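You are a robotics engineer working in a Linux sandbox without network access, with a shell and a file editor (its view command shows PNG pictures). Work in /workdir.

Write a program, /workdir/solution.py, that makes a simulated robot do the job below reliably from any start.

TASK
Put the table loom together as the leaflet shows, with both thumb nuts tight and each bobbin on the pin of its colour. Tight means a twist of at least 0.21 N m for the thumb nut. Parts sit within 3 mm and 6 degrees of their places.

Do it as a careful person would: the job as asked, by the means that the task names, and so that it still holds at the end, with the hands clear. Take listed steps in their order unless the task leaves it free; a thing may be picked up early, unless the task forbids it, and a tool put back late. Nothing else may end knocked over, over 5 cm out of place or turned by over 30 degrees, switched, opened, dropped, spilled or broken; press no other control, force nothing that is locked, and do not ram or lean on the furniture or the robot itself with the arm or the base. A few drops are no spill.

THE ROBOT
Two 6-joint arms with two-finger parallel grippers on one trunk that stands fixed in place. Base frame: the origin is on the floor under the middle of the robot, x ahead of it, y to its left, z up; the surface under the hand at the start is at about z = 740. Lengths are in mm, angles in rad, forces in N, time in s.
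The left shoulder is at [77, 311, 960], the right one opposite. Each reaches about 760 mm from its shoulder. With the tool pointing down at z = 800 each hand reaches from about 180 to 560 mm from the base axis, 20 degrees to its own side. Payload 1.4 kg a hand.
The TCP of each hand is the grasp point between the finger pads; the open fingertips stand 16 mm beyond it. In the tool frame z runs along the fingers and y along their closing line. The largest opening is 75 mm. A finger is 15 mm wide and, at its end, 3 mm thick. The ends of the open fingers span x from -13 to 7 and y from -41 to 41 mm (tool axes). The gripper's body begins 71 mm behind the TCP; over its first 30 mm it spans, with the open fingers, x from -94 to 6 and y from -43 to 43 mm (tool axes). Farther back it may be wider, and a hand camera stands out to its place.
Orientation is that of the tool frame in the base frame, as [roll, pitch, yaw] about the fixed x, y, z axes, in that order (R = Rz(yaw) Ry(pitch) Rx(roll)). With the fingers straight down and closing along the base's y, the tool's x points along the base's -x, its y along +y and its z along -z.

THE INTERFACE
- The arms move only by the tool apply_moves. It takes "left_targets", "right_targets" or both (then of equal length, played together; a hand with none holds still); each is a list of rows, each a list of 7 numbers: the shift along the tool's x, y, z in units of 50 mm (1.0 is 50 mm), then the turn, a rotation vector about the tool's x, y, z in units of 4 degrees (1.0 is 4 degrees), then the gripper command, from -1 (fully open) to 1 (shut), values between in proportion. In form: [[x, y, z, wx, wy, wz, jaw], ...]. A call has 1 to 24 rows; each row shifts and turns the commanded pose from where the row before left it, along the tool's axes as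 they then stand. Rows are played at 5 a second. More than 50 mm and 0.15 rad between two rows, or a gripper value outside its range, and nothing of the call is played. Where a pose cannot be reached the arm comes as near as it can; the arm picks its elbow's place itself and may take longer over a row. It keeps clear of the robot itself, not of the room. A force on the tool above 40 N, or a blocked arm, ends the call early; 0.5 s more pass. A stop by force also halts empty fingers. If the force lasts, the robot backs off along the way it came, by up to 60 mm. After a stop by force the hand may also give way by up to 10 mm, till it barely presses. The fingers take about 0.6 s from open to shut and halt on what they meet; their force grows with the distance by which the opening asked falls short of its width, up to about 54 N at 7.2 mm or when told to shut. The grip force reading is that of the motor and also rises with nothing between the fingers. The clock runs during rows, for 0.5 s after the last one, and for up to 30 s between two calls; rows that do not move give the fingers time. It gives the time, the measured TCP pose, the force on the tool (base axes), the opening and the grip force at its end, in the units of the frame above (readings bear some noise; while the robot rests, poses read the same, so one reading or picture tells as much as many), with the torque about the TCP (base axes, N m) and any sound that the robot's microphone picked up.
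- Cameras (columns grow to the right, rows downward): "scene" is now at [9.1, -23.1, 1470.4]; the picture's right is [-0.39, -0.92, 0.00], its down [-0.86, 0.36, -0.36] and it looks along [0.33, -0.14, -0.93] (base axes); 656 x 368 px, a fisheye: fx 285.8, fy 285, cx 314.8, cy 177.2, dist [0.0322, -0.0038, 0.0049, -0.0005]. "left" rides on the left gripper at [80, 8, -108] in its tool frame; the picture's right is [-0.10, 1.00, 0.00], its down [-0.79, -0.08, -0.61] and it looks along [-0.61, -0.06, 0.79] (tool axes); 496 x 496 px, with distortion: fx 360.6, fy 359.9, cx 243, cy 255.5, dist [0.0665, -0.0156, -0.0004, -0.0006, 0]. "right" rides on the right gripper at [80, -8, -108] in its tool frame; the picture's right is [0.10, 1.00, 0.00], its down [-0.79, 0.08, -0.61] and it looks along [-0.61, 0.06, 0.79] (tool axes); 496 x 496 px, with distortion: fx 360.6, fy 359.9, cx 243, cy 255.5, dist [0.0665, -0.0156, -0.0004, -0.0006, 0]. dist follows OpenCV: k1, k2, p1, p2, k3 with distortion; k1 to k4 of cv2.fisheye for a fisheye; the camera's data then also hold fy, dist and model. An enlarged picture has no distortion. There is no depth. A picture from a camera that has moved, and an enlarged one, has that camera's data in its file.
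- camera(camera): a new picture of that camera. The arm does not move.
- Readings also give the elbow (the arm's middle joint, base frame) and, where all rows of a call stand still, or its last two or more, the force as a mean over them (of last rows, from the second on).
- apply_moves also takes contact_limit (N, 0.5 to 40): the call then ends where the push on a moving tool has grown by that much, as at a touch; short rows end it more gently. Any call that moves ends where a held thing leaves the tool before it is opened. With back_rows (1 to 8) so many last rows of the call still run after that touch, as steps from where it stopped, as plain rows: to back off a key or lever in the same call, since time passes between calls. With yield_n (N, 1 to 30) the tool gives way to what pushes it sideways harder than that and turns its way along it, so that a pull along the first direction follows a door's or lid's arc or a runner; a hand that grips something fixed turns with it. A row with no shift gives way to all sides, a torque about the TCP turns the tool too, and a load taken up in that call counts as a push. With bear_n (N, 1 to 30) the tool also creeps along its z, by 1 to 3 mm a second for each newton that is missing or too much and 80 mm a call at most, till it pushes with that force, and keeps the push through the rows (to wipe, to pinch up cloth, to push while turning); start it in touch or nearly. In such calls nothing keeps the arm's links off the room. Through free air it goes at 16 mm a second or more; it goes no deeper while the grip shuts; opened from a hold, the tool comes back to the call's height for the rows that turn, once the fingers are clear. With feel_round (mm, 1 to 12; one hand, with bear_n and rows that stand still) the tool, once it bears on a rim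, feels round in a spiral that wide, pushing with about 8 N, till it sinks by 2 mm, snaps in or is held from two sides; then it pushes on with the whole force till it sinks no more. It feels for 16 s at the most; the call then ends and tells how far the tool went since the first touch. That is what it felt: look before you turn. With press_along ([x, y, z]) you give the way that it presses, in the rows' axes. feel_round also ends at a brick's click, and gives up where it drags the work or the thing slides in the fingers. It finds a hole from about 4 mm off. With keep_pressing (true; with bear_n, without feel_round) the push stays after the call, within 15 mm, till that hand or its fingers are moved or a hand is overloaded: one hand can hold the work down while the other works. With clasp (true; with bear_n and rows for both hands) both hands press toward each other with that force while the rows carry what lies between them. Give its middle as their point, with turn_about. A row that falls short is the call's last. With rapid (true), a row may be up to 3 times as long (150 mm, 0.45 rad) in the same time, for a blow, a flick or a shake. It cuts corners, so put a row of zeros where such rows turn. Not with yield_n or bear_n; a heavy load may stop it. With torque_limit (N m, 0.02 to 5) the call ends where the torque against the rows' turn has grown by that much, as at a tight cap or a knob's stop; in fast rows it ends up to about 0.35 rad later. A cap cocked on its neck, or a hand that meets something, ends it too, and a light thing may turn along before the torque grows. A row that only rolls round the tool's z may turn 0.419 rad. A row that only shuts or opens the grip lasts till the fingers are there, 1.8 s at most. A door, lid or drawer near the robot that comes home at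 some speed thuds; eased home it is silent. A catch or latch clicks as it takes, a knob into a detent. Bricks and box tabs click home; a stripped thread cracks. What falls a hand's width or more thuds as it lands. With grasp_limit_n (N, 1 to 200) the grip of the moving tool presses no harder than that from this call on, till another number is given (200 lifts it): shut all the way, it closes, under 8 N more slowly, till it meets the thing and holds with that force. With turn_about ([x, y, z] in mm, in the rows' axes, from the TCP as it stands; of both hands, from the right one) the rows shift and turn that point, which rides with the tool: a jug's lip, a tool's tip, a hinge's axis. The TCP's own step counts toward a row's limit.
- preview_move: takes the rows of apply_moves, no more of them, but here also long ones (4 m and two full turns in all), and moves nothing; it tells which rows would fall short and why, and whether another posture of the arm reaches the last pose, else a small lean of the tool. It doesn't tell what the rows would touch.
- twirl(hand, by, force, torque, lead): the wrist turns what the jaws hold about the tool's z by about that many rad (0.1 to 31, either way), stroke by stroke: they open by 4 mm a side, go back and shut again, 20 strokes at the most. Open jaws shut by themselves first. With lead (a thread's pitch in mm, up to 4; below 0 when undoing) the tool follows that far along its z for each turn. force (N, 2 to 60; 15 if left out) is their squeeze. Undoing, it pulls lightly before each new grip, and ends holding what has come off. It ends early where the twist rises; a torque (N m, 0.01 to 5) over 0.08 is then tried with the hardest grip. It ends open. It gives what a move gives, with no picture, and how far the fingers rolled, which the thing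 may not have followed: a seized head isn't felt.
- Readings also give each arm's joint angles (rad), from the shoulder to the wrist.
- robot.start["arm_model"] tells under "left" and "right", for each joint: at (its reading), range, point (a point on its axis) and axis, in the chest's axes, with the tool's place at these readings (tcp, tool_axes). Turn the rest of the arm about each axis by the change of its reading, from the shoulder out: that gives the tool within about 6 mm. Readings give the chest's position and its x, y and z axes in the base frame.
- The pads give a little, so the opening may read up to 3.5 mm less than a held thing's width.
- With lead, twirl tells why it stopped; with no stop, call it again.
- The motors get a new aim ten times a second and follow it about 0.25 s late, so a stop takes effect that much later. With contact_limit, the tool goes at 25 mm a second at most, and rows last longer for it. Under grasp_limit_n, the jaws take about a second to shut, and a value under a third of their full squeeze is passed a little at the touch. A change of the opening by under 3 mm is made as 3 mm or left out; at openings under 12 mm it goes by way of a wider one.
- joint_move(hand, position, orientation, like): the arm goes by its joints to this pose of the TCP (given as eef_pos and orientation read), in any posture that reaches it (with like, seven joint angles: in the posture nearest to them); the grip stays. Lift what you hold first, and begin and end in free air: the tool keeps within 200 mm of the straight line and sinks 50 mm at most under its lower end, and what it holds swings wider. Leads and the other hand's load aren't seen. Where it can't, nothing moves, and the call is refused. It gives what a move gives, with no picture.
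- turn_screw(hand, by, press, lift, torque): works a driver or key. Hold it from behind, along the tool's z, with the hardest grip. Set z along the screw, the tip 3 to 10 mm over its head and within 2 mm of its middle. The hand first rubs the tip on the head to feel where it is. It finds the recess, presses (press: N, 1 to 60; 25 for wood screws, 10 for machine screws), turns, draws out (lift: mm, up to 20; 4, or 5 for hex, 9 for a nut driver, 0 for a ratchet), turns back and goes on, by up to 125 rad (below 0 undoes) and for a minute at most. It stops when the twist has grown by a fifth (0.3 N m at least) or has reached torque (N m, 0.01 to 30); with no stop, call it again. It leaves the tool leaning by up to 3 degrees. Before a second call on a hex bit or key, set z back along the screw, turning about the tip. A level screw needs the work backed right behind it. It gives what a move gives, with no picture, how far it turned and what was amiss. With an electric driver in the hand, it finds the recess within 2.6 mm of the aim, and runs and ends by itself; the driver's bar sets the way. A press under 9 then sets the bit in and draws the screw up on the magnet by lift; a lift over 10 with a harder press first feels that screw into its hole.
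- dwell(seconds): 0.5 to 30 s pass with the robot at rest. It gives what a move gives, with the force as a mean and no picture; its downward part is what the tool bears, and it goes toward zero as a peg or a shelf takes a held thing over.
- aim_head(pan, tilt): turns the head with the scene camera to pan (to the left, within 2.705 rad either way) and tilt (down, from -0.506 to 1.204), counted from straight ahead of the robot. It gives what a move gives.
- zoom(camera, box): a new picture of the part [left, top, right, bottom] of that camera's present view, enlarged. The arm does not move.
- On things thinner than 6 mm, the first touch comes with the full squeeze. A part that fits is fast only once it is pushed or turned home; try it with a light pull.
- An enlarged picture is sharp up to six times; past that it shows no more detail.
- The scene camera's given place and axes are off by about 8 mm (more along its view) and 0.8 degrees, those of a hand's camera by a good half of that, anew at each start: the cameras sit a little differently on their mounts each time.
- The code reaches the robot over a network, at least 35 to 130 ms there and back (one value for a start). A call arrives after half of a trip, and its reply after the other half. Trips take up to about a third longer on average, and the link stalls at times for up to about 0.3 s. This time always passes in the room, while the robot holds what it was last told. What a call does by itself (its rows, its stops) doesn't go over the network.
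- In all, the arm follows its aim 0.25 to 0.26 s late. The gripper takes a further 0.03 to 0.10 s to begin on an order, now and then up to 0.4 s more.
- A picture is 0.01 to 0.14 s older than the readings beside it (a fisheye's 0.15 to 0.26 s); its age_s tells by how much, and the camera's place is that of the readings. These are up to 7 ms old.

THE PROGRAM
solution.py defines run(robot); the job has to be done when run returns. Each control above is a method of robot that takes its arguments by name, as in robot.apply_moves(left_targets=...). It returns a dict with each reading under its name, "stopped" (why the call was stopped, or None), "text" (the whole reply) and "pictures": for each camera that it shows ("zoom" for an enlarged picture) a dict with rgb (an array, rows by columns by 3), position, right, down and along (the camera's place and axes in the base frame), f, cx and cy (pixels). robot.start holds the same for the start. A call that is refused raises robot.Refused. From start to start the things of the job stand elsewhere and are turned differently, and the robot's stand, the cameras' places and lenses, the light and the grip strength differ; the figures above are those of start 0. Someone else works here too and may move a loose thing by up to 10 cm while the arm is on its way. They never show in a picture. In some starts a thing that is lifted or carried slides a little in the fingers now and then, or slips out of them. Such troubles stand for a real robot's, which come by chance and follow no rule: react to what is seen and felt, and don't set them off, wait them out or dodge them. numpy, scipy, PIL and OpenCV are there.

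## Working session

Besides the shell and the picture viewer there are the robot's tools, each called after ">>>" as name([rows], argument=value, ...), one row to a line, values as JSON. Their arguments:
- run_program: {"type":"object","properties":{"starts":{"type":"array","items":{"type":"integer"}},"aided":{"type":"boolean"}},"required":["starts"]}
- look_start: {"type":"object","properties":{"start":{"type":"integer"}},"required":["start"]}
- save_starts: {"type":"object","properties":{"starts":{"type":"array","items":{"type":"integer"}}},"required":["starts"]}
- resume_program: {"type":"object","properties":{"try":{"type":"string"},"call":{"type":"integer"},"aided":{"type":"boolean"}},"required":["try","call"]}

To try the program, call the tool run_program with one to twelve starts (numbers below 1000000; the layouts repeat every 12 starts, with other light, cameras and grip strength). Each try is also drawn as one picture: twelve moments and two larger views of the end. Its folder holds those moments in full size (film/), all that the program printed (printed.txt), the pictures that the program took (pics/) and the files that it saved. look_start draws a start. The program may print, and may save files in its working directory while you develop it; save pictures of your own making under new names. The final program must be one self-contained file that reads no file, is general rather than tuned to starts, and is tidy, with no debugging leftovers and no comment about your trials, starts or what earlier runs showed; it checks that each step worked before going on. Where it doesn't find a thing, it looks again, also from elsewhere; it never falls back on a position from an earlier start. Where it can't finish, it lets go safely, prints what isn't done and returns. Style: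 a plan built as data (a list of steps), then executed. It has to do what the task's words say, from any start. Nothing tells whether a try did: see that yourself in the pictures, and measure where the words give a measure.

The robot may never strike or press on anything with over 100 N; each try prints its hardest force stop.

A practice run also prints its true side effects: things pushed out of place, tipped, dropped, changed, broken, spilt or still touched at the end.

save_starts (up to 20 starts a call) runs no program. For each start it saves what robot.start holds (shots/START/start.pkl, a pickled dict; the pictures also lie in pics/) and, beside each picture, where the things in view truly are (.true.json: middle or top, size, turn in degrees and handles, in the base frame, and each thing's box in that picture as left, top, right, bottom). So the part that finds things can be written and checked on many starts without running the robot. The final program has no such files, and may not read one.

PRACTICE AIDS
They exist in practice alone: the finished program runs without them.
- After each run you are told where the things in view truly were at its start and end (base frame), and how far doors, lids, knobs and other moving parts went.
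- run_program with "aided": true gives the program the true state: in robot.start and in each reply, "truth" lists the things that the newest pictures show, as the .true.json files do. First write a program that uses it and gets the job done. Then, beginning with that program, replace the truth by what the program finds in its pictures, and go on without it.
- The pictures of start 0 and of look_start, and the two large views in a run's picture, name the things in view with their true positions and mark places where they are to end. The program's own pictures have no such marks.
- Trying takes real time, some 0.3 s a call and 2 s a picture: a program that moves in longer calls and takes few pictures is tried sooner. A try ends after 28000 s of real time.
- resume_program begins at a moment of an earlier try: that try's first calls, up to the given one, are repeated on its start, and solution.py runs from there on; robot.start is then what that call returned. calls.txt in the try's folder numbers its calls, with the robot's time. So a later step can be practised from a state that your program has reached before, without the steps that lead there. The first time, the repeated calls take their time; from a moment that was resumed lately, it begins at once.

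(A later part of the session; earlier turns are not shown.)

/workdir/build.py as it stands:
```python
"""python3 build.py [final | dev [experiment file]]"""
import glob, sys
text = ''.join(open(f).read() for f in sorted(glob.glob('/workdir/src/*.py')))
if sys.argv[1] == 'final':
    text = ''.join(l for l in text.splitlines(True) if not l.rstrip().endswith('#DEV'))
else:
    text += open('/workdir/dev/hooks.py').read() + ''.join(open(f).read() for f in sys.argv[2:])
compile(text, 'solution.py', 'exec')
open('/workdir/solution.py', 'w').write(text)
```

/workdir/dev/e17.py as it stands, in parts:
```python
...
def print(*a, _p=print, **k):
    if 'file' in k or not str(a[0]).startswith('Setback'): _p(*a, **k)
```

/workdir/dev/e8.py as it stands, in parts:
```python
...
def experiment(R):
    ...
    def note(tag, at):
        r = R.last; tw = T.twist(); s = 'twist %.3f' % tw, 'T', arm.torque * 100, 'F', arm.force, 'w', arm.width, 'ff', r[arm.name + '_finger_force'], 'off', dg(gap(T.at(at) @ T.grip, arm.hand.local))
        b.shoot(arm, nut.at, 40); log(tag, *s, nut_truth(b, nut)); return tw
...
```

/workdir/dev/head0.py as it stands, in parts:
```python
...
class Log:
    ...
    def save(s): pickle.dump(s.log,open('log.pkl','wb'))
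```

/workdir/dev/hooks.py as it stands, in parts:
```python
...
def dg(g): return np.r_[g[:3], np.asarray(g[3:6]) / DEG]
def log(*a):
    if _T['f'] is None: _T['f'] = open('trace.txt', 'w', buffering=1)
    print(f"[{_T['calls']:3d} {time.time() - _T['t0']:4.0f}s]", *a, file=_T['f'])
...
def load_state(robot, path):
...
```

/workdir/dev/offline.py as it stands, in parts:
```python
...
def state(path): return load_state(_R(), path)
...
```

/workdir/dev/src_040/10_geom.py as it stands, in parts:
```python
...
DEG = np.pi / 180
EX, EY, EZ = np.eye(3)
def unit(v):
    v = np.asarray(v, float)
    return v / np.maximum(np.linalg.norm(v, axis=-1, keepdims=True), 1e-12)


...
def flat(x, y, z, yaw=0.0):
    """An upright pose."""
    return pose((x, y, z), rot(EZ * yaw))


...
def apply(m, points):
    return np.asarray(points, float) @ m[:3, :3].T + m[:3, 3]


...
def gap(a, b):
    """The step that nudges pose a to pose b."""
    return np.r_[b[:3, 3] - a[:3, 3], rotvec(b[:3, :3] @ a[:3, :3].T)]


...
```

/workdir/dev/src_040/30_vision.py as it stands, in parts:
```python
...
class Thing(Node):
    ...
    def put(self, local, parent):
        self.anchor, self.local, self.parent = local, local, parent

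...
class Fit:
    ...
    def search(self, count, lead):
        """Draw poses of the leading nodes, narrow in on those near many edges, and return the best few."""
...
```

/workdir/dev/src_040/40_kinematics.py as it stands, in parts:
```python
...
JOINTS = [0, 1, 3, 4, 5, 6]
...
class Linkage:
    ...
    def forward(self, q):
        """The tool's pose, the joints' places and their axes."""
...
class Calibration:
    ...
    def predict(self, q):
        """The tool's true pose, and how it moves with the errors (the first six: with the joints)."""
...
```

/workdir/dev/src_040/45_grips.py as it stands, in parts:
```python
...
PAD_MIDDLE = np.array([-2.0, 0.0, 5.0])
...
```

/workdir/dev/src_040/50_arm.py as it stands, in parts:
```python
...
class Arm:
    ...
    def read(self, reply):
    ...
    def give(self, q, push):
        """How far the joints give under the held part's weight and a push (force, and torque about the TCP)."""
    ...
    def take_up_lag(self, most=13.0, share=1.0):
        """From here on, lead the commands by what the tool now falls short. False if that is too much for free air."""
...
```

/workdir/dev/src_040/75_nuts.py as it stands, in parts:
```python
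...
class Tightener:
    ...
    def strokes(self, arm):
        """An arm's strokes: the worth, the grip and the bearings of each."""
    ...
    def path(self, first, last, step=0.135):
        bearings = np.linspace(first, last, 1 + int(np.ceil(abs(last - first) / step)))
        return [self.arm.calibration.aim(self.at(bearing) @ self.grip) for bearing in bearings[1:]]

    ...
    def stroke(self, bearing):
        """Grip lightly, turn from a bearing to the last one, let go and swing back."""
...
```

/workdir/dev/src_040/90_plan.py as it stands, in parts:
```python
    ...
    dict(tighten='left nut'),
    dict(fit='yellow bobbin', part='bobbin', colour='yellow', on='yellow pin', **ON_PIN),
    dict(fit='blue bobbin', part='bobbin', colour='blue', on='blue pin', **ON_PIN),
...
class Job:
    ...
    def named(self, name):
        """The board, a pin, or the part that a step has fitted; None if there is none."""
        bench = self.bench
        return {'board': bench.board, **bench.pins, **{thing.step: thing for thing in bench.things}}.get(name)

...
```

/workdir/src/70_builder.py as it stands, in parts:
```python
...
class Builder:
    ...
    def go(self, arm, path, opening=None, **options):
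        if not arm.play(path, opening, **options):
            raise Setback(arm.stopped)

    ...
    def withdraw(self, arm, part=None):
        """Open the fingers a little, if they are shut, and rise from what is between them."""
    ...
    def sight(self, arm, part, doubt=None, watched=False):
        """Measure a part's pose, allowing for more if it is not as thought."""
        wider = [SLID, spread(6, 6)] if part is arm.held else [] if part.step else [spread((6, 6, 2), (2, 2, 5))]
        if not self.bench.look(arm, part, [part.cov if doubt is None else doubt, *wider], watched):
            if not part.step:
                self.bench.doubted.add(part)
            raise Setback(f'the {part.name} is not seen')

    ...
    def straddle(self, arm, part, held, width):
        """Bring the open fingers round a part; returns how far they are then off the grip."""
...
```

```bash
cd /workdir && sed -n 85,100p src/25_parts.py; sed -n 66,80p src/45_grips.py; cat dev/mont.py | head -20; cd runs/041_start126/pics && python3 -c "
from PIL import Image
fs=['622','641','661','681','701','720','740','759','779']
ims=[Image.open(f+'_zoom.png').convert('RGB').resize((420,420)) for f in fs]
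m=Image.new('RGB',(1260,1260))
for i,im in enumerate(ims): m.paste(im,(i%3*420,i//3*420))
m.save('/workdir/dev/m126.png')"
```

```text
    s.band(EZ, (12, 19, 26, 33), 13.5)
    return s.finish()


def nut_shape():
    s = Shape()
    s.lathe((0, 0, 0), EZ, [(0, 9), (5, 9), (5, 14.1), (15, 14.1)], rings=(0, 2, 3))
    for z, facing in ((0, -1), (15, 1)):
        s.ring(EZ * z, EZ, 3.0, (0, facing), dark=-1)
    return s.finish()


def comb_shape():
    s = Shape()
    s.prism([(-22, 0), (22, 0), (22, 36), (-22, 36)], 6)
    s.block((-22, 22), (-6, 6), (0, 36))
                                                   + places((-55,), (80, 95), 0.8))]),
        'roller': Kind('roller', 0.7, [a @ b for a in spins(2) for b in spins(45, EX)],
                       [(square, 32.6, barrel), (square, 23.4, places((-94, -91, 91, 94), (0, 2.5, 5), 1.0))]),
        ('roller', 'red'): Kind('roller', 0.7, spins(2), [((roll, 0, 0), 32.6, barrel) for roll in range(-40, 41, 10)]),
        'rail': Kind('rail', 0.22, spins(2),
                     [(square, 18, places((-76, -60, -45, -22, 0), (12, 13.5, 15), per_mm=0.015))]),
        'nut': Kind('nut', 0.1, spins(72),
                    [(square, 28.4, places((0,), (15, 16.5)) + places((-3, -6), (15,), per_mm=0.1)),
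                     ((180, 0, 0), 28.4, places((0,), (-3.5, -7), 2.0))]),
        'bobbin': Kind('bobbin', 0.15, spins(36), [(square, 27.5, places((0,), (26, 33)))]),
        'comb': Kind('comb', 0.15, spins(2), [(square, 12, places((-13, 0), (28,)))]
                     + [((0, 0, bearing), 19, places((0,), (66, 76), 0.6)) for bearing in range(0, 180, 15)])}


KINDS = kinds()
import sys,cv2,numpy as np
def mont(files,out,cols=3,size=520):
    ims=[]
    for f in files:
        im=cv2.imread(f) if isinstance(f,str) else f
        s=size/max(im.shape[:2]); im=cv2.resize(im,None,fx=s,fy=s,interpolation=cv2.INTER_AREA if s<1 else cv2.INTER_CUBIC)
        c=np.zeros((size,size,3),np.uint8); c[:im.shape[0],:im.shape[1]]=im[:size,:size]
        if isinstance(f,str): cv2.putText(c,f.split('/')[-1][:-4],(4,14),0,0.5,(0,255,255),1)
        ims.append(c)
    while len(ims)%cols: ims.append(np.zeros_like(ims[0]))
    cv2.imwrite(out,np.vstack([np.hstack(ims[i:i+cols]) for i in range(0,len(ims),cols)]))
if __name__=='__main__': mont(sys.argv[4:],sys.argv[1],int(sys.argv[2]),int(sys.argv[3]))
```

View /workdir/dev/m126.png

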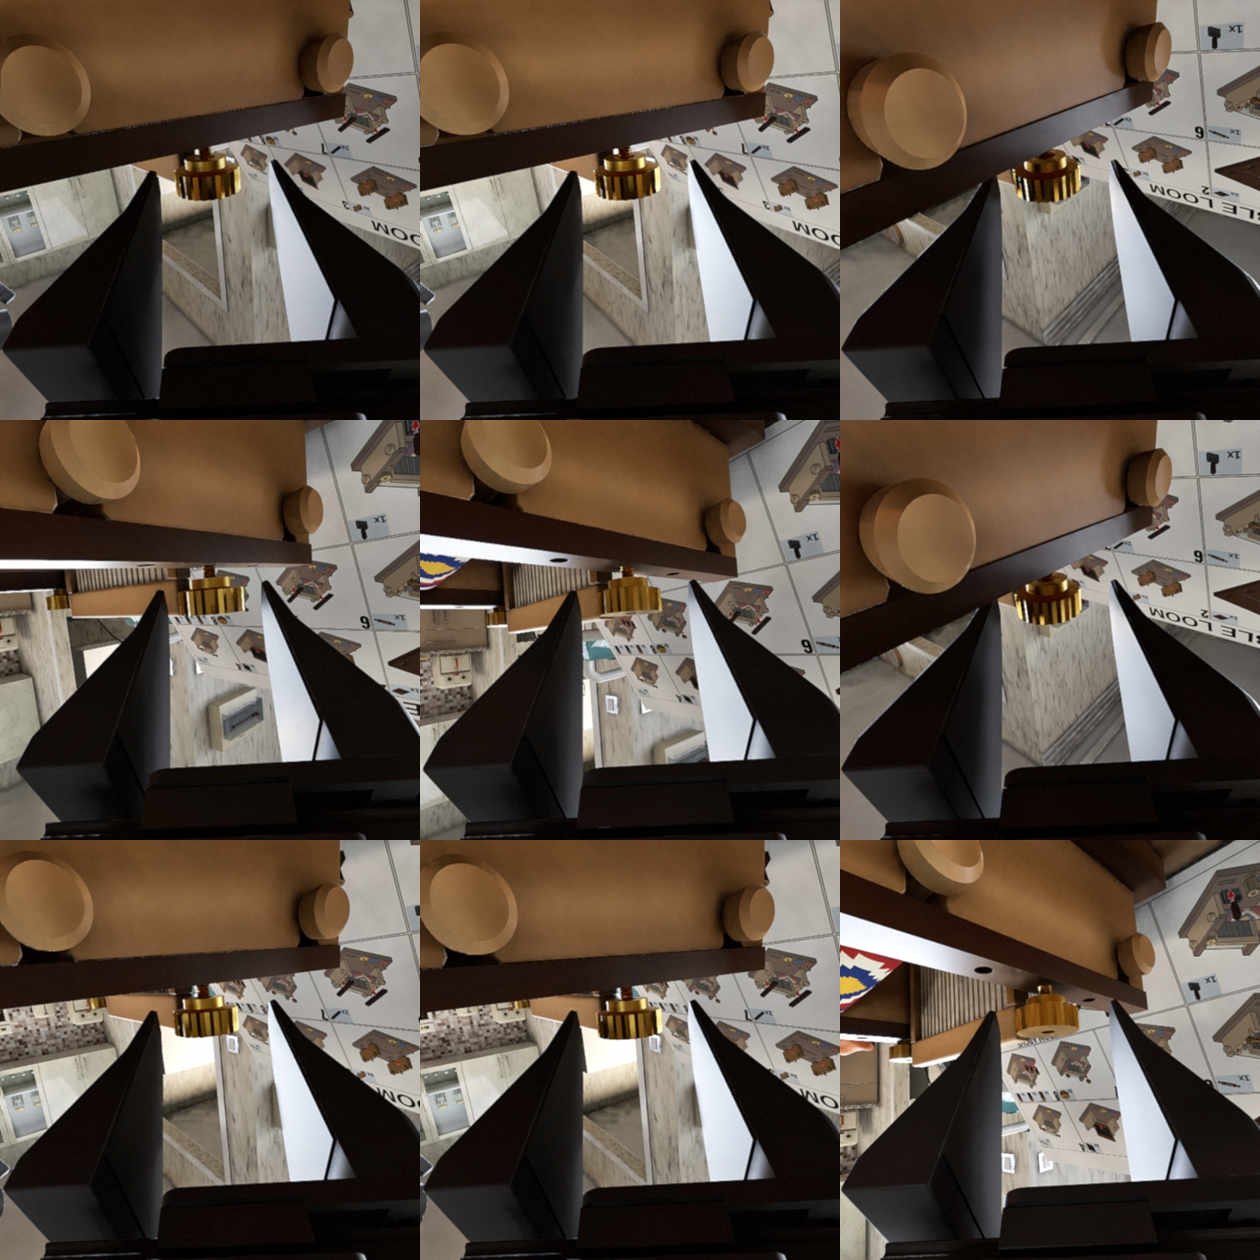

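```bash
cd /workdir && cat > dev/e19.py <<'EOF'
# stop after the second lost stroke; log the opening at each stop
_play = Arm.play
_N = [0]
def play(self, *a, **k):
    ok = _play(self, *a, **k)
    if not ok:
        r = self.robot.last
        log('  AT STOP width', self.width, 'grip', r[self.name + '_finger_force'], r['text'][:600].replace('\n', ' | '))
        if k.get('squeeze') == 10:
            _N[0] += 1
            if _N[0] >= 3: raise SystemError('enough')
    return ok
Arm.play = play
_exec = Job.execute
def execute(self, step):
    if step.get('fit') == 'yellow bobbin': raise SystemError('past')
    return _exec(self, step)
Job.execute = execute
EOF
python3 build.py dev dev/e19.py; grep -n "PAD_MIDDLE" src/*.py | head; sed -n 1,45p src/45_grips.py
```

```text
src/45_grips.py:7:PAD_MIDDLE = np.array([-2.0, 0.0, 5.0])
src/45_grips.py:35:                grips.append(pose(turn @ (x, 0, z) - frame @ PAD_MIDDLE, frame))
src/75_nuts.py:49:        log('  stroke', round(_, 1), arm.name, len(bearings), desc(arm, self.at(bearings[0]) @ grip), '->', desc(arm, self.at(bearings[-1]) @ grip), (grip @ np.r_[PAD_MIDDLE, 1])[:3])  #DEV


# ---------------------------------------------------------------------------
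# Ways to hold each kind of part
# ---------------------------------------------------------------------------

PAD_MIDDLE = np.array([-2.0, 0.0, 5.0])
PAD_POINTS = np.array([(x, 0, z) for z in np.arange(14.0, -10, -2.5) for x in np.arange(5, 0.83 * z - 18, -2.5)])
FINGER_POINTS = finger_points()


def tools_apply(tools, points):
    """Points of the tool, for each of many tool poses."""
    return points @ tools[:, :3, :3].transpose(0, 2, 1) + tools[:, None, :3, 3]


def spins(count, axis=EZ):
    return [pose(r=rot(axis * a)) for a in np.arange(count) * 2 * np.pi / count]


class Kind:
    """A kind of part: its shape and weight, the turns that leave it alike, and its grips as tool poses in its frame.

    Each pinch is a turn (degrees) that takes y to its closing line, a width, and places for the pads' middle,
    with a price for each.
    """

    def __init__(self, shape, weight, alike, pinches):
        self.shape, self.weight, self.alike = SHAPES[shape], weight, np.array(alike)
        grips, widths, prices = [], [], []
        for (turn, width, places), lean in itertools.product(pinches, np.arange(-90, 91, 7.5) * DEG):
            turn = rot(np.multiply(turn, DEG))
            frame = turn @ rot(-EY * lean) @ DOWN
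            for x, z, price in places:
                grips.append(pose(turn @ (x, 0, z) - frame @ PAD_MIDDLE, frame))
                widths.append(width)
                prices.append(price)
        grips, widths = np.array(grips), np.array(widths, float)
        across = grips[:, None, :3, 1] * widths[:, None, None] / 2
        pads, fingers = tools_apply(grips, PAD_POINTS), tools_apply(grips, FINGER_POINTS[::2] * (1, 0, 1))
        palm = palm_balls(0)
        touch = np.min([(self.distance(pads + side * (across - unit(across))) < 0).sum(1) for side in (-1, 1)], 0)
        room = np.min([self.distance(fingers + side * (across + 2 * unit(across))).min(1) for side in (-1, 1)], 0)
        keep = (touch >= 8) & (room > 0.3) & ((self.distance(tools_apply(grips, palm[:, :3])) - palm[:, 3]).min(1) > 6)
        self.grips, self.widths, self.prices = grips[keep], widths[keep], (prices + 14 / np.maximum(touch, 1))[keep]
```

>>> run_program(starts=[126], aided=true)

```text
start 126: the program ran to its end; ended at 991 s after 662 calls; force stops 0; side effects: loom rail0 is still touched; picture: runs/042_start126/film.png
truly, at the start (base frame, mm): loom side middle [560.0, 395.0, 797.0], turned -90.0 degrees; top rail middle [560.0, 295.0, 750.0], turned -90.0 degrees; loom side middle [560.0, 345.0, 797.0], turned -90.0 degrees; top rail middle [560.0, 245.0, 750.0], turned -90.0 degrees; kilim roller middle [580.0, -235.0, 760.0], turned -91.0 degrees; warp roller middle [643.0, -236.0, 760.0], turned -91.0 degrees; slatted heddle middle [560.0, 195.0, 803.0], turned 0.0 degrees; weaving comb middle [478.0, -324.0, 790.0], turned -1.0 degrees; red bobbin middle [515.0, -266.0, 766.0], turned -91.0 degrees; blue bobbin middle [517.0, -142.0, 766.0],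 turned -91.0 degrees; yellow bobbin middle [516.0, -204.0, 766.0], turned -91.0 degrees; thumb nut middle [454.0, -173.0, 751.0], turned 89.0 degrees; thumb nut middle [453.0, -238.0, 751.0], turned 89.0 degrees; red frame tray middle [560.0, 295.0, 747.0], turned -90.0 degrees; orange napkin middle [619.0, -467.0, 758.0], its own corners [[628.0, -448.0, 741.0], [721.0, -492.0, 741.0], [531.0, -457.0, 780.0], [483.0, -453.0, 741.0]], 22% lying open; red yarn tray middle [550.0, -235.0, 747.0], turned -91.0 degrees
truly, at the end (base frame, mm): loom side middle [610.0, 105.0, 801.0], turned -90.0 degrees; top rail middle [610.0, 105.0, 838.0], turned -90.0 degrees; loom side middle [610.0, -45.0, 801.0], turned -90.0 degrees; top rail middle [609.0, -45.0, 838.0], turned -91.0 degrees; kilim roller middle [550.0, 31.0, 818.0], turned -90.0 degrees; warp roller middle [670.0, 30.0, 818.0], turned -90.0 degrees; slatted heddle middle [610.0, 30.0, 807.0], turned -90.0 degrees; weaving comb middle [478.0, -324.0, 790.0], turned -1.0 degrees; red bobbin middle [515.0, -266.0, 766.0], turned -91.0 degrees; blue bobbin middle [517.0, -142.0, 766.0], turned -91.0 degrees; yellow bobbin middle [516.0, -204.0, 766.0], turned -91.0 degrees; thumb nut middle [610.0, -45.0, 851.0], turned 150.0 degrees; thumb nut middle [610.0, 105.0, 857.0], turned 38.0 degrees; loom board middle [585.0, 30.0, 766.0], turned -90.0 degrees; red frame tray middle [560.0, 295.0, 747.0], turned -90.0 degrees; loom leaflet middle [831.0, 15.0, 873.0], turned -86.0 degrees
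Setback: something is in the way
Setback: stopped in row 5 (left hand): the held thing left the tool; the commanded pose is now the measured one
Setback: stopped in row 4 (left hand): the held thing left the tool; the commanded pose is now the measured one
CRASH SystemError: enough
```

```bash
cd /workdir; a=$(grep -n "STEP tighten the left nut" runs/042_start126/trace.txt | head -1 | cut -d: -f1); tail -n +$((a-12)) runs/042_start126/trace.txt | cut -c1-420 | grep -v "calibrate" | head -80; ls runs/042_start126/*.pkl | tail -5
```

```text
[601 2212s]   p170 look left hand [-0.1 -0.1  0.3  0.  -0.  -0. ] rest [   0.8 2123.3] nut [-0.   0.5  0.3 -0.   0.5  0. ] [ 0.7 94. ] grades 0.44 0.62
[601 2213s]   p171 look left hand [-0.1 -0.1  0.3  0.  -0.  -0. ] rest [   0.8 2124.4] nut [-0.1  0.1  0.4 -0.   0.5  0. ] [ 0.7 94. ] grades 0.45 0.53
[601 2214s]   p172 look left hand [-0.2 -0.3  0.2  0.   0.  -0. ] rest [   0.9 2115.8] nut [ 0.4  2.1 -0.4 -0.4  1.1  1.1] [  0.8 100. ] grades 0.49 0.69
[601 2216s]   p173 look left hand [ 0.1 -4.   0.2  0.  -0.  -0.1] rest [   0.9 2096. ] nut [-0.2  0.3 -0.7  0.1 -1.5 -0.2] [ 0.8 86. ] grades 0.60 0.53
[601 2216s]   seen, off [ 0.3  1.4  0.4  1.6 -0.5  0.3] truth-est [-0.1 -0.5  0.4] tilt 1
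[606 2236s]   p174 look left hand [-0.2 -0.6  0.8 -0.  -0.1  0.1] rest [   0.8 2320.8] nut [-0.1  0.3  0.2  1.1  0.6 -0. ] [  0.9 129. ] grades 0.57 0.76
[606 2236s]   released, off [-0.1  0.3  0.2  1.1  0.6 -0. ] truth-est [ 0.1  0.2 -0.4] tilt 0
[607 2242s]     drift [-0.6  0.6  0.2  0.4 -0.1  0.1] bias [ 0.8 -2.3  2.4 -0.  -0.6 -0.2]
[615 2254s]   p175 survey boa 0.92 sid 1.00 sid 0.89 hed 0.83 rol 0.95 rol 0.94 rai 0.92 rai 0.96 com 0.92 bob 0.81 bob 0.88 bob 0.79 nut 0.85 nut 0.93 head [-0.  -0.   0.1 -0.  -0.  -0. ]
[616 2257s]   p176 look left hand [-0.1 -0.1 -0.1  0.1  0.1 -0. ] rest [  0.8 633.2] grades 0.70
[617 2259s]   p177 look right hand [-0.1 -0.  -0.   0.   0.   0. ] rest [  0.8 591. ] grades 0.74
[617 2259s] saved state 617
[617 2259s] STEP tighten the left nut
[617 2260s]   stroke 5.3 left 7 [602. 112. 864.] lean 75 az -55 tiltY 0 spare 143 room 0.76 -> [608. 114. 864.] lean 75 az -85 tiltY 0 spare 34 room 0.27 [-6.  0. 15.]
[619 2269s]     lag [ 0.3 -1.4  0.9  0.1 -0.1 -0.1] bias [0. 0. 0. 0. 0. 0.] trail [ 1.   1.   1.  -1.  -0.9  1. ]
[620 2270s]   p178 look left hand [-1.  -1.2  3.6 -0.1  0.1 -0. ] rest [  0.8 341.8] nut [0.2 0.1 0.2 0.  0.  0. ] [ 0.9 59. ] grades 0.64 0.87
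[621 2273s]     lag [-0.7 -0.9 -0.7 -0.2  0.2 -0.3] bias [ 0.3 -1.4  0.9  0.1 -0.1 -0.1] trail [ 1.   1.   1.  -1.  -0.9  1. ]
[622 2274s]   p179 look left hand [-0.4 -0.5  0.1 -0.   0.  -0. ] rest [  0.8 254.3] nut [-0.   0.   0.1 -0.  -0.  -0. ] [ 0.9 75. ] grades 0.71 0.89
[622 2274s]   at grip, off [ 0.4  0.7 -0.   0.2 -0.3  0.1]
[622 2274s]   nut at 6.48 truth-est [-0.1 -0.6 -0.9] tilt 0
[623 2284s]     lag [ 0.6  0.9  1.2 -0.1 -0.3  0.2] bias [-0.1 -1.9  0.5  0.   0.1 -0.3] trail [ 1. -1.  1. -1.  1.  1.]
[624 2291s]   STOPPED left: stopped in row 5 (left hand): the held thing left the tool; the commanded pose is now the measured one F [-1.8 -0.4 -0.2]
[624 2291s]   AT STOP width 0.0 grip 41.4 clock: 940.0 | left_eef_pos: [603.8, 124.1, 849.5] | left_orientation: [-3.042, 1.281, 1.92] | left_force: [-1.8, -0.4, -0.2] | left_torque: [-0.02, -0.03, 0.0] | left_width: 0.0 | left_finger_force: 41.4 | left_joint angles: [0.065, 0.96, 0.0, 1.351, 0.031, 0.421, -0.696] | left_elbow: [295.9, 285.0, 1112.0] | right_eef_pos: [420.9, -340.1, 1029.2] | right_orientation: [3.08
[624 2291s] SETBACK stopped in row 5 (left hand): the held thing left the tool; the commanded pose is now the measured one
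[627 2302s]     drift [-0.4  0.4  0.9  0.  -0.1  0.2] bias [0. 0. 0. 0. 0. 0.]
[635 2315s]   p180 survey boa 0.91 sid 1.00 sid 0.80 hed 0.84 rol 0.96 rol 0.92 rai 0.92 rai 0.94 com 0.89 bob 0.80 bob 0.89 bob 0.81 nut 0.88 nut 0.91 head [-0.1 -0.   0.1 -0.   0.  -0. ]
[636 2318s]   p181 look left hand [ 0.1 -0.   0.1  0.1 -0.   0. ] rest [  0.8 626.2] grades 0.72
[637 2320s]   p182 look right hand [-0.1 -0.1 -0.   0.   0.   0. ] rest [  0.8 594.9] grades 0.74
[637 2320s] saved state 637
[637 2320s] STEP tighten the left nut
[637 2322s]   stroke 5.3 left 7 [603. 112. 865.] lean 75 az -55 tiltY 0 spare 143 room 0.75 -> [608. 114. 865.] lean 75 az -85 tiltY 0 spare 33 room 0.27 [-6.  0. 15.]
[639 2332s]     lag [ 0.3 -1.3  1.5  0.1 -0.1 -0.1] bias [0. 0. 0. 0. 0. 0.] trail [ 1.   1.   1.  -1.  -0.9  1. ]
[640 2333s]   p183 look left hand [ 0.  -0.9  2.1 -0.   0.1 -0. ] rest [  0.8 331.9] nut [ 0.   0.  -0.1  0.  -0.   0. ] [ 0.8 61. ] grades 0.58 0.69
[641 2335s]     lag [ 0.3  0.2 -0.1 -0.3  0.1  0.1] bias [ 0.3 -1.3  1.5  0.1 -0.1 -0.1] trail [ 1.   1.   1.  -1.  -0.9  1. ]
[642 2337s]   p184 look left hand [-0.4 -0.5  0.  -0.   0.   0. ] rest [  0.8 253.2] nut [ 0.2  0.1  0.  -0.  -0.  -0. ] [ 0.8 74. ] grades 0.59 0.73 !roller 0.21/11
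[642 2337s]   at grip, off [-1.4 -0.6 -0.4  0.2 -0.2 -0. ]
[642 2337s]   nut at 6.27 truth-est [-0.3 -0.5 -0.7] tilt 0
[643 2345s]   STOPPED left: stopped in row 4 (left hand): the held thing left the tool; the commanded pose is now the measured one F [-0.5  0.1 -0.6]
[643 2345s]   AT STOP width 0.0 grip 34.9 clock: 964.7 | left_eef_pos: [599.4, 122.9, 849.5] | left_orientation: [-3.004, 1.288, 2.028] | left_force: [-0.5, 0.1, -0.6] | left_torque: [-0.05, -0.02, -0.06] | left_width: 0.0 | left_finger_force: 34.9 | left_joint angles: [0.073, 0.908, 0.0, 1.491, -0.176, 0.473, -0.557] | left_elbow: [286.9, 282.9, 1122.1] | right_eef_pos: [421.0, -339.9, 1029.2] | right_orientation: [
[643 2345s] SETBACK stopped in row 4 (left hand): the held thing left the tool; the commanded pose is now the measured one
[646 2357s]     drift [-1.6 -0.3  0.6  0.3 -0.2  0.1] bias [0. 0. 0. 0. 0. 0.]
[654 2370s]   p185 survey boa 0.89 sid 0.95 sid 0.88 hed 0.84 rol 0.95 rol 0.95 rai 0.95 rai 0.90 com 0.89 bob 0.81 bob 0.88 bob 0.78 nut 0.88 nut 0.94 head [-0.  -0.  -0.1  0.   0.   0. ]
[655 2373s]   p186 look left hand [-0.  -0.3  0.   0.1  0.  -0.1] rest [  0.8 624. ] grades 0.72
[656 2374s]   p187 look right hand [-0.1 -0.1 -0.   0.   0.   0. ] rest [  0.8 592.5] grades 0.73
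[656 2374s] saved state 656
[656 2374s] STEP tighten the left nut
[656 2376s]   stroke 4.7 left 7 [602. 112. 865.] lean 67 az -55 tiltY 0 spare 127 room 0.81 -> [608. 114. 865.] lean 67 az -85 tiltY 0 spare 21 room 0.40 [-6.  0. 15.]
[658 2384s]     lag [ 0.7 -0.4  0.6 -0.2 -0.  -0. ] bias [0. 0. 0. 0. 0. 0.] trail [ 1.   1.   1.  -1.  -0.9  1. ]
[659 2385s]   p188 look left hand [-0.1 -0.4  1.7 -0.   0.1  0.1] rest [  0.7 425.4] nut [0.2 0.1 0.2 0.  0.  0. ] [ 0.9 57. ] grades 0.59 0.92 !roller 0.28/14
[660 2388s]     lag [-1.  -0.6 -0.   0.1  0.1 -0.1] bias [ 0.7 -0.4  0.6 -0.2 -0.  -0. ] trail [ 1.   1.   1.  -1.  -0.9  1. ]
[661 2389s]   p189 look left hand [-0.8 -0.9  0.5 -0.   0.  -0. ] rest [  0.8 264.1] nut [ 0.1  0.1  0.1  0.  -0.  -0. ] [ 0.8 71. ] grades 0.70 0.82
[661 2390s]   at grip, off [-0.1 -1.   0.1 -0.1 -0.1 -0.3]
[661 2390s]   nut at 6.53 truth-est [-0.4 -0.9 -0.9] tilt 0
[662 2397s]   STOPPED left: stopped in row 5 (left hand): the held thing left the tool; the commanded pose is now the measured one F [ 1.8 -0.4  0.1]
[662 2397s]   AT STOP width 0.0 grip 36.0 clock: 990.5 | left_eef_pos: [602.8, 125.7, 846.9] | left_orientation: [-3.079, 1.144, 1.84] | left_force: [1.8, -0.4, 0.1] | left_torque: [-0.03, 0.02, -0.03] | left_width: 0.0 | left_finger_force: 36.0 | left_joint angles: [0.084, 1.002, 0.0, 1.147, 0.44, 0.508, -0.927] | left_elbow: [301.9, 280.1, 1102.1] | right_eef_pos: [421.1, -339.5, 1029.2] | right_orientation: [3.089
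[662 2397s] Traceback (most recent call last):
  File "solution.py", line 2481, in run
    try: (globals().get('experiment') or _run)(R)
         ~~~~~~~~~~~~~~~~~~~~~~~~~~~~~~~~~~~~~^^^
  File "solution.py", line 2406, in run
    job.work()
    ~~~~~~~~^^
  File "solution.py", line 2380, in work
    self.execute(steps[0])
    ~~~~~~~~~~~~^^^^^^^^^^
  File "solution.py", line 2509, in execute
    return _exec(self, step)
  File "solution.py", line 2347, in execute
    return Tightener(self.builder, self.named(step['tighten'])).tighten()
           ~~~~~~~~~~~~~~~~~~~~~~~~~~~~~~~~~~~~~~~~~~~~~~~~~~~~~~~~~~~~^^
  File "solution.py", line 2193, in tighten
    self.stroke(self.first)
    ~~~~~~~~~~~^^^^^^^^^^^^
  File "solution.py", line 2156, in stroke
    self.builder.go(arm, turn + turn[-1:] + back, openings, pushes=pushes, squeeze=self.LIGHT_GRIP)
    ~~~~~~~~~~~~~~~^^^^^^^^^^^^^^^^^^^^^^^^^^^^^^^^^^^^^^^^^^^^^^^^^^^^^^^^^^^^^^^^^^^^^^^^^^^^^^^^
  File "solution.py", line 1833, in go
    if not arm.play(path, opening, **options):
           ~~~~~~~~^^^^^^^^^^^^^^^^^^^^^^^^^^
  File "solution.py", line 2503, in play
runs/042_start126/state_579.pkl
runs/042_start126/state_617.pkl
runs/042_start126/state_637.pkl
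runs/042_start126/state_656.pkl
runs/042_start126/state_78.pkl
```

```bash
cd /workdir && cp dev/final_041.py solution.py && sed -n 1,30p dev/offline.py; grep "AT STOP" runs/042_start126/trace.txt | sed -E 's/.*left_joint angles: (\[[^]]*\]).*/\1/'; grep -n "def prices" -A32 src/50_arm.py; sed -n 22,40p src/30_vision.py
```

```text
exec(open('/workdir/dev/lib.py').read())
_h=open('/workdir/dev/hooks.py').read(); exec(_h[_h.index('def desc('):_h.index('_run =')])
import json
exec(_h[_h.index('def save_state('):_h.index('def desc(')]); _T={'calls':0}
def truth_of(*a): return ''
def dump_look(*a): pass
class _R: Refused=ValueError
def state(path): return load_state(_R(), path)
def picdata(path):
    d=json.load(open(path.replace('.png','.json'))); d['rgb']=cv2.imread(path)[...,::-1].copy(); return d
def pics_of(run): return sorted(p for p in glob.glob(f'/workdir/runs/{run}/pics/*zoom.png'))
def pano(path, head):
    d=pickle.load(open(path[:-3]+'pkl','rb')); d['rgb']=cv2.imread(path)[...,::-1].copy(); return Picture(d, head)
def fresh(k):
    """job after the first survey of start k (12..23), from saved pictures"""
    import os
    if os.path.exists(f'/tmp/fresh{k}_16.pkl'): return state(f'/tmp/fresh{k}_16.pkl')
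    job=state(f'/workdir/runs/023_start{k}/state_16.pkl'); b=job.bench; pics=pics_of(f'023_start{k}')[-2:]
    b.panorama=lambda: pano(f'/workdir/runs/023_start{k}/pano_14.png', b.head)
    b.shoot=lambda arm,*a: Picture(picdata(pics[b.arms.index(arm)]), arm.camera)
    job.surveyor.find_head_mount=lambda cov: setattr(b.head,'cov',Surveyor.STEADY)
    for a in b.arms: a.calibration=Calibration(a.link); a.hand.local=a.calibration.predict(a.q)[0]
    print('missing', job.surveyor.survey()); save_state(job, f'/tmp/fresh{k}'); return job
def pic_by_call(run):
    calls=[int(l.split()[0]) for l in open(f'/workdir/runs/{run}/calls.txt') if l.split()[-1]=='zoom']
    pics=sorted(glob.glob(f'/workdir/runs/{run}/pics/*zoom.png'),key=lambda p:int(p.split('/')[-1].split('_')[0]))
    assert len(calls)==len(pics),(len(calls),len(pics))
    return dict(zip(calls,pics))
def looks(run):
    """all look dumps of a run"""
[0.065, 0.96, 0.0, 1.351, 0.031, 0.421, -0.696]
[0.073, 0.908, 0.0, 1.491, -0.176, 0.473, -0.557]
[0.084, 1.002, 0.0, 1.147, 0.44, 0.508, -0.927]
181:    def prices(self, tools, widths, slack, things, rise):
182-        """How awkward each tool pose is to work at and to rise from; infinite where it cannot be done."""
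183-        higher, leaving = tools.copy(), tools.copy()
184-        higher[:, 2, 3] += rise
185-        leaving[:, :3, 3] += 16 * way_out(tools)
186-        spare, room = np.min([self.calibration.inverse(t)[1:3] for t in (tools, higher)], 0)
187-        clear = np.where((spare > 7) & (room > 0.07) & (np.abs(tools[:, 2, 1]) < 0.8) & (tools[:, 2, 2] < 0.2), 8.0, 0)
188-        for poses in (tools, leaving):
189-            able = np.flatnonzero(clear > 0.4)
190-            for some in np.array_split(able, 1 + len(able) // 300) if len(able) else ():
191-                balls = self.balls(poses[some], widths[some], slack)[2]
192-                clear[some] = np.minimum(clear[some], clearance(balls, things, 8.0))
193-        price = sum(most * np.exp(-np.maximum(margin, 0) / scale)
194-                    for most, margin, scale in ((4, spare, 14), (3, room, 0.12), (3, clear, 1.5)))
195-        misses = (((tools - goal)[:, :3] * (2.5, 2.5, 2.5, 0.025)) ** 2 for goal in self.failures)
196-        repeats = np.maximum(sum(np.exp(-miss.sum((1, 2))) for miss in misses) - 1, 0)
197-        return np.where(clear > 0.4, price + 0.6 * (1 + tools[:, 2, 2]) + 4 * repeats, np.inf)
198-
199-    def lifted(self, tool, level):
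200-        """A pose raised to a level, and drawn toward the shoulder where that is out of reach."""
201-        tool = raised(tool, max(0, level - tool[2, 3]))
202-        back = unit((self.link.points[0] - tool[:3, 3]) * (1, 1, 0))
203-        for _ in range(40):
204-            if self.calibration.inverse(tool[None])[1][0] > 9:
205-                break
206-            tool = shifted(tool, 4 * back)
207-        return tool
208-
209-    def route(self, goal, things, width):
210-        """Joint angles that go up, over and down to a true pose, as low as is safe; None if there is no way."""
211-        start, best = self.aimed, (8.0, None)
212-        room = min(0.03, self.calibration.inverse(start[None])[2][0] - 0.03)
213-        for level in np.arange(min(start[2, 3], goal[2, 3]), 1100, 12):
    def rides_on(self, other):
        return self is other or (self.parent is not None and self.parent.rides_on(other))


class Thing(Node):
    """A thing on the table. Its anchor is the pose at which it was last measured."""

    def __init__(self, name, local, cov=None, parent=None):
        super().__init__(name, local, SHAPES[name], parent, cov)
        self.anchor = local
        self.colour = self.step = None
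        self.checked = False    # a nut is tight, another part in the middle of its play

    @property
    def kind(self):
        return KINDS.get((self.name, self.colour)) or KINDS[self.name]

    @property
    def middle(self):
```

```bash
cd /workdir && cat > /tmp/a.py <<'EOF'
exec(open('/workdir/dev/offline.py').read())
qs={617:[0.065, 0.96, 0.0, 1.351, 0.031, 0.421, -0.696],637:[0.073, 0.908, 0.0, 1.491, -0.176, 0.473, -0.557],656:[0.084, 1.002, 0.0, 1.147, 0.44, 0.508, -0.927]}
for k,nx in ((617,637),(637,656),(656,656)):
    job=state(f'/workdir/runs/042_start126/state_{nx}.pkl'); b=job.bench; arm=b.arms[0]; nut=job.named('left nut')
    T=arm.calibration.predict(np.array(qs[k])[JOINTS])[0]; p=apply(T,PAD_MIDDLE[None])[0]-nut.at; f=unit(T[:3,2]*(1,1,0))
    print(k,arm.name,'pad along',round(p@f,1),'across',round(p@np.cross(EZ,f),1),'up',round(p[2],1))
import glob
def opts(path,name):
    job=state(path); b=job.bench; nut=job.named(name); t=Tightener(job.builder,nut); best={}
    for arm in b.arms:
        for w,g,be in t.strokes(arm):
            key=(arm.name,tuple((g@np.r_[PAD_MIDDLE,1])[[0,2]].round(1)+0)); v=(np.ptp(be)>t.SHORT,round(w,1),round(np.ptp(be)/DEG),round(be[0]/DEG),round(np.degrees(np.arccos(-g[2,2]))))
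            best[key]=max(best.get(key,v),v)
    print(path[14:],name); [print('   ',k[0],[float(x) for x in k[1]],[float(x) for x in v]) for k,v in best.items()]
opts('/workdir/runs/042_start126/state_617.pkl','left nut')
import re
for s in (108,112,118):
    tr=open(f'/workdir/runs/040_start{s}/trace.txt').read()
    for side in ('left','right'):
        c=re.search(r'\[ *(\d+) +\d+s\] STEP tighten the '+side,tr).group(1)
        opts(f'/workdir/runs/040_start{s}/state_{c}.pkl',side+' nut')
EOF
timeout 150 python3 /tmp/a.py
```

```text
617 left pad along -10.3 across -1.3 up 0.1
637 left pad along -10.1 across -5.2 up -0.3
656 left pad along -10.9 across -2.8 up -3.2
  stroke 5.3 left 7 [602. 112. 864.] lean 75 az -55 tiltY 0 spare 143 room 0.76 -> [608. 114. 864.] lean 75 az -85 tiltY 0 spare 34 room 0.27 [-6.  0. 15.]
042_start126/state_617.pkl left nut
    left [0.0, 15.0] [0.0, 3.1, 15.0, 290.0, 75.0]
    left [0.0, 16.5] [0.0, 3.2, 15.0, 290.0, 75.0]
    left [-3.0, 15.0] [1.0, 3.1, 30.0, 305.0, 75.0]
    left [-6.0, 15.0] [1.0, 5.3, 30.0, 305.0, 75.0]
  stroke 6.3 left 8 [601.  15. 864.] lean 82 az -55 tiltY 0 spare 122 room 0.65 -> [607.  17. 864.] lean 82 az -90 tiltY -0 spare 28 room 0.22 [-6.  0. 15.]
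040_start108/state_560.pkl left nut
    left [0.0, 15.0] [1.0, 2.2, 30.0, 305.0, 75.0]
    left [0.0, 16.5] [1.0, 2.3, 30.0, 305.0, 75.0]
    left [-3.0, 15.0] [1.0, 5.5, 30.0, 300.0, 82.0]
    left [-6.0, 15.0] [1.0, 6.3, 35.0, 305.0, 82.0]
    right [0.0, 15.0] [0.0, -2.6, 0.0, 60.0, 45.0]
    right [0.0, 16.5] [0.0, -2.6, 0.0, 60.0, 45.0]
    right [-3.0, 15.0] [0.0, -2.6, 0.0, 65.0, 45.0]
  stroke 6.8 right 9 [ 605. -156.  865.] lean 67 az 80 tiltY 0 spare 40 room 0.40 -> [ 598. -152.  865.] lean 67 az 40 tiltY -0 spare 162 room 1.00 [-6.  0. 15.]
040_start108/state_347.pkl right nut
    right [0.0, 15.0] [0.0, 4.0, 20.0, 80.0, 68.0]
    right [0.0, 16.5] [0.0, 3.9, 20.0, 85.0, 75.0]
    right [-3.0, 15.0] [1.0, 4.5, 30.0, 85.0, 68.0]
    right [-6.0, 15.0] [1.0, 6.8, 40.0, 80.0, 68.0]
  stroke 7.1 left 9 [602. -36. 864.] lean 82 az -50 tiltY 0 spare 117 room 0.68 -> [610. -34. 864.] lean 82 az -90 tiltY 0 spare 26 room 0.30 [-6.  0. 15.]
040_start112/state_589.pkl left nut
    left [-3.0, 15.0] [1.0, 5.5, 30.0, 300.0, 82.0]
    left [-6.0, 15.0] [1.0, 7.1, 40.0, 310.0, 82.0]
    left [0.0, 15.0] [1.0, 2.3, 30.0, 305.0, 75.0]
    left [0.0, 16.5] [1.0, 2.3, 30.0, 305.0, 75.0]
    right [0.0, 15.0] [0.0, -2.5, 0.0, 70.0, 45.0]
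    right [0.0, 16.5] [0.0, -1.5, 0.0, 65.0, 45.0]
    right [-3.0, 15.0] [0.0, -2.5, 0.0, 70.0, 45.0]
    right [-6.0, 15.0] [0.0, -2.6, 0.0, 320.0, 82.0]
  stroke 6.7 right 9 [ 608. -207.  865.] lean 67 az 80 tiltY -0 spare 22 room 0.37 -> [ 601. -203.  865.] lean 68 az 40 tiltY -0 spare 163 room 0.92 [-6.  0. 15.]
040_start112/state_360.pkl right nut
    right [0.0, 15.0] [0.0, 4.0, 20.0, 80.0, 68.0]
    right [0.0, 16.5] [0.0, 3.9, 20.0, 80.0, 68.0]
    right [-3.0, 15.0] [0.0, 4.8, 25.0, 80.0, 68.0]
    right [-6.0, 15.0] [1.0, 6.7, 40.0, 80.0, 68.0]
  stroke 6.3 left 8 [601.  63. 864.] lean 82 az -50 tiltY 0 spare 155 room 0.56 -> [607.  66. 864.] lean 82 az -85 tiltY -0 spare 61 room 0.23 [-6.  0. 15.]
040_start118/state_565.pkl left nut
    left [0.0, 15.0] [1.0, 2.3, 30.0, 305.0, 68.0]
    left [0.0, 16.5] [1.0, 2.3, 30.0, 305.0, 75.0]
    left [-3.0, 15.0] [1.0, 4.0, 35.0, 310.0, 82.0]
    left [-6.0, 15.0] [1.0, 6.3, 35.0, 310.0, 82.0]
  stroke 6.7 right 9 [ 607. -107.  865.] lean 67 az 85 tiltY -0 spare 23 room 0.39 -> [ 600. -104.  865.] lean 67 az 45 tiltY -0 spare 146 room 0.99 [-6.  0. 15.]
040_start118/state_364.pkl right nut
    right [0.0, 15.0] [0.0, 4.0, 20.0, 85.0, 68.0]
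    right [0.0, 16.5] [0.0, 3.9, 20.0, 85.0, 68.0]
    right [-3.0, 15.0] [1.0, 5.5, 30.0, 85.0, 68.0]
    right [-6.0, 15.0] [1.0, 6.7, 40.0, 85.0, 68.0]
```

```bash
cd /workdir && cat > dev/e20.py <<'EOF'
# compare ways of gripping in a stroke
STATE = '/workdir/runs/042_start126/state_617.pkl'
VARIANTS = [(-6, 10, 2.5), (-3, 10, 2.5), (-6, 20, 2.5), (-6, 10, 1.0), (-3, 20, 2.5), (-3, 16, 1.2)]
def experiment(R):
    s0 = R.start; job = load_state(R, STATE); b = job.bench; builder = job.builder
    for a in b.arms: a.read(s0)
    _strokes = Tightener.strokes; t0 = time.time()
    for least, squeeze, bear in VARIANTS:
        if time.time() - t0 > 660: break
        Tightener.strokes = lambda self, arm: (s for s in _strokes(self, arm) if (s[1] @ np.r_[PAD_MIDDLE, 1])[0] > least - 0.5)
        Tightener.LIGHT_GRIP, Tightener.BEAR = squeeze, np.array([0, 0, -bear, 0, 0, 0])
        nut = job.named('left nut'); t = Tightener(builder, nut); arm = t.arm; done = 0
        def pad():
            T = arm.hand.local; p = apply(T, PAD_MIDDLE[None])[0] - nut.at; f = unit(T[:3, 2] * (1, 1, 0))
            return f'along {p @ f:.1f} across {p @ np.cross(EZ, f):.1f} up {p[2]:.1f} w {arm.width} grip {R.last[arm.name + "_finger_force"]}'
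        try:
            nut.put(flat(0, 0, nut.local[2, 3], t.first), nut.parent); nut.cov = t.ON_STUD
            builder.straddle(arm, nut, t.grip, t.width); h0 = nut.local[2, 3] - t.SEATED
            shift = gap(arm.link.forward(arm.aim)[0], arm.link.forward(arm.aim + arm.give(arm.aim, t.BEAR))[0])
            print((least, squeeze, bear), 'nut', round(h0, 2), 'give', dg(shift)); print('   open', pad())
            builder.go(arm, [arm.aim], 0.0, squeeze=squeeze); print('   shut', pad())
            builder.go(arm, t.path(t.first, t.last), 0.0, pushes=t.BEAR, squeeze=squeeze); print('   turned', pad())
            back = t.path(t.last, t.first)
            builder.go(arm, [arm.aim] + back, t.width + 12, pushes=np.outer([1] + [0] * len(back), t.BEAR), squeeze=squeeze)
            arm.take_up_lag(most=4.5, share=0.5); print('   back', pad())
            for done in range(1, 5): t.stroke(t.first)
            builder.sight(arm, nut, watched=True); print('   OK nut', round(nut.local[2, 3] - t.SEATED, 2), pad())
            builder.withdraw(arm, nut)
        except Setback as e:
            print('   FAIL in stroke', done, str(e)[:50], pad()); builder.withdraw(arm, nut)
EOF
python3 build.py dev dev/e20.py; sed -n 615,618p runs/042_start126/calls.txt
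```

```text
615 918.7 s zoom
616 919.8 s zoom
617 920.5 s zoom
618 927.0 s apply_moves
```

>>> resume_program(try="042_start126", call=617)

```text
start 126: the program ran to its end; ended at 932 s after 5 calls; force stops 0; side effects: none; picture: runs/043_start126/film.png
truly, at the start (base frame, mm): loom side middle [560.0, 395.0, 797.0], turned -90.0 degrees; top rail middle [560.0, 295.0, 750.0], turned -90.0 degrees; loom side middle [560.0, 345.0, 797.0], turned -90.0 degrees; top rail middle [560.0, 245.0, 750.0], turned -90.0 degrees; kilim roller middle [580.0, -235.0, 760.0], turned -91.0 degrees; warp roller middle [643.0, -236.0, 760.0], turned -91.0 degrees; slatted heddle middle [560.0, 195.0, 803.0], turned 0.0 degrees; weaving comb middle [478.0, -324.0, 790.0], turned -1.0 degrees; red bobbin middle [515.0, -266.0, 766.0], turned -91.0 degrees; blue bobbin middle [517.0, -142.0, 766.0], turned -91.0 degrees; yellow bobbin middle [516.0, -204.0, 766.0], turned -91.0 degrees; thumb nut middle [454.0, -173.0, 751.0], turned 89.0 degrees; thumb nut middle [453.0, -238.0, 751.0], turned 89.0 degrees; red frame tray middle [560.0, 295.0, 747.0], turned -90.0 degrees; orange napkin middle [619.0, -467.0, 758.0], its own corners [[628.0, -448.0, 741.0], [721.0, -492.0, 741.0], [531.0, -457.0, 780.0], [483.0, -453.0, 741.0]], 22% lying open; red yarn tray middle [550.0, -235.0, 747.0], turned -91.0 degrees
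truly, at the end (base frame, mm): loom side middle [610.0, 105.0, 801.0], turned -90.0 degrees; top rail middle [610.0, 105.0, 838.0], turned -90.0 degrees; loom side middle [610.0, -45.0, 801.0], turned -90.0 degrees; top rail middle [609.0, -45.0, 838.0], turned -91.0 degrees; kilim roller middle [550.0, 30.0, 818.0], turned -90.0 degrees; warp roller middle [670.0, 28.0, 818.0], turned -90.0 degrees; slatted heddle middle [610.0, 30.0, 807.0], turned -90.0 degrees; weaving comb middle [478.0, -324.0, 790.0], turned -1.0 degrees; red bobbin middle [515.0, -266.0, 766.0], turned -91.0 degrees; blue bobbin middle [517.0, -142.0, 766.0], turned -91.0 degrees; yellow bobbin middle [516.0, -204.0, 766.0], turned -91.0 degrees; thumb nut middle [610.0, -45.0, 851.0], turned 150.0 degrees; thumb nut middle [610.0, 105.0, 857.0], turned 40.0 degrees; loom board middle [585.0, 30.0, 766.0], turned -90.0 degrees; red frame tray middle [560.0, 295.0, 747.0], turned -90.0 degrees; loom leaflet middle [831.0, 15.0, 873.0], turned -86.0 degrees
(-6, 10, 2.5) nut 6.43 give [ -8.8   2.3 -20.7   0.7   4.    0.5]
CRASH KeyError: 'left_finger_force'
```

```bash
cd /workdir && cp dev/final_041.py solution.py
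```

```text
(no output)
```

```bash
cd /workdir && python3 - <<'EOF'
s=open('dev/e20.py').read()
s=s.replace(''' grip {R.last[arm.name + "_finger_force"]}''',''' grip {R.last.get(arm.name + "_finger_force")}''')
s=s.replace("VARIANTS = [(-6, 10, 2.5), (-3, 10, 2.5), (-6, 20, 2.5), (-6, 10, 1.0), (-3, 20, 2.5), (-3, 16, 1.2)]","VARIANTS = [(-6, 10, 2.5), (-6, 10, 1.0), (-6, 20, 2.5), (-6, 16, 1.2), (-3, 10, 2.5)]")
s=s.replace("> 660","> 400")
open('dev/e20.py','w').write(s)
EOF
python3 build.py dev dev/e20.py
```

```text
(no output)
```

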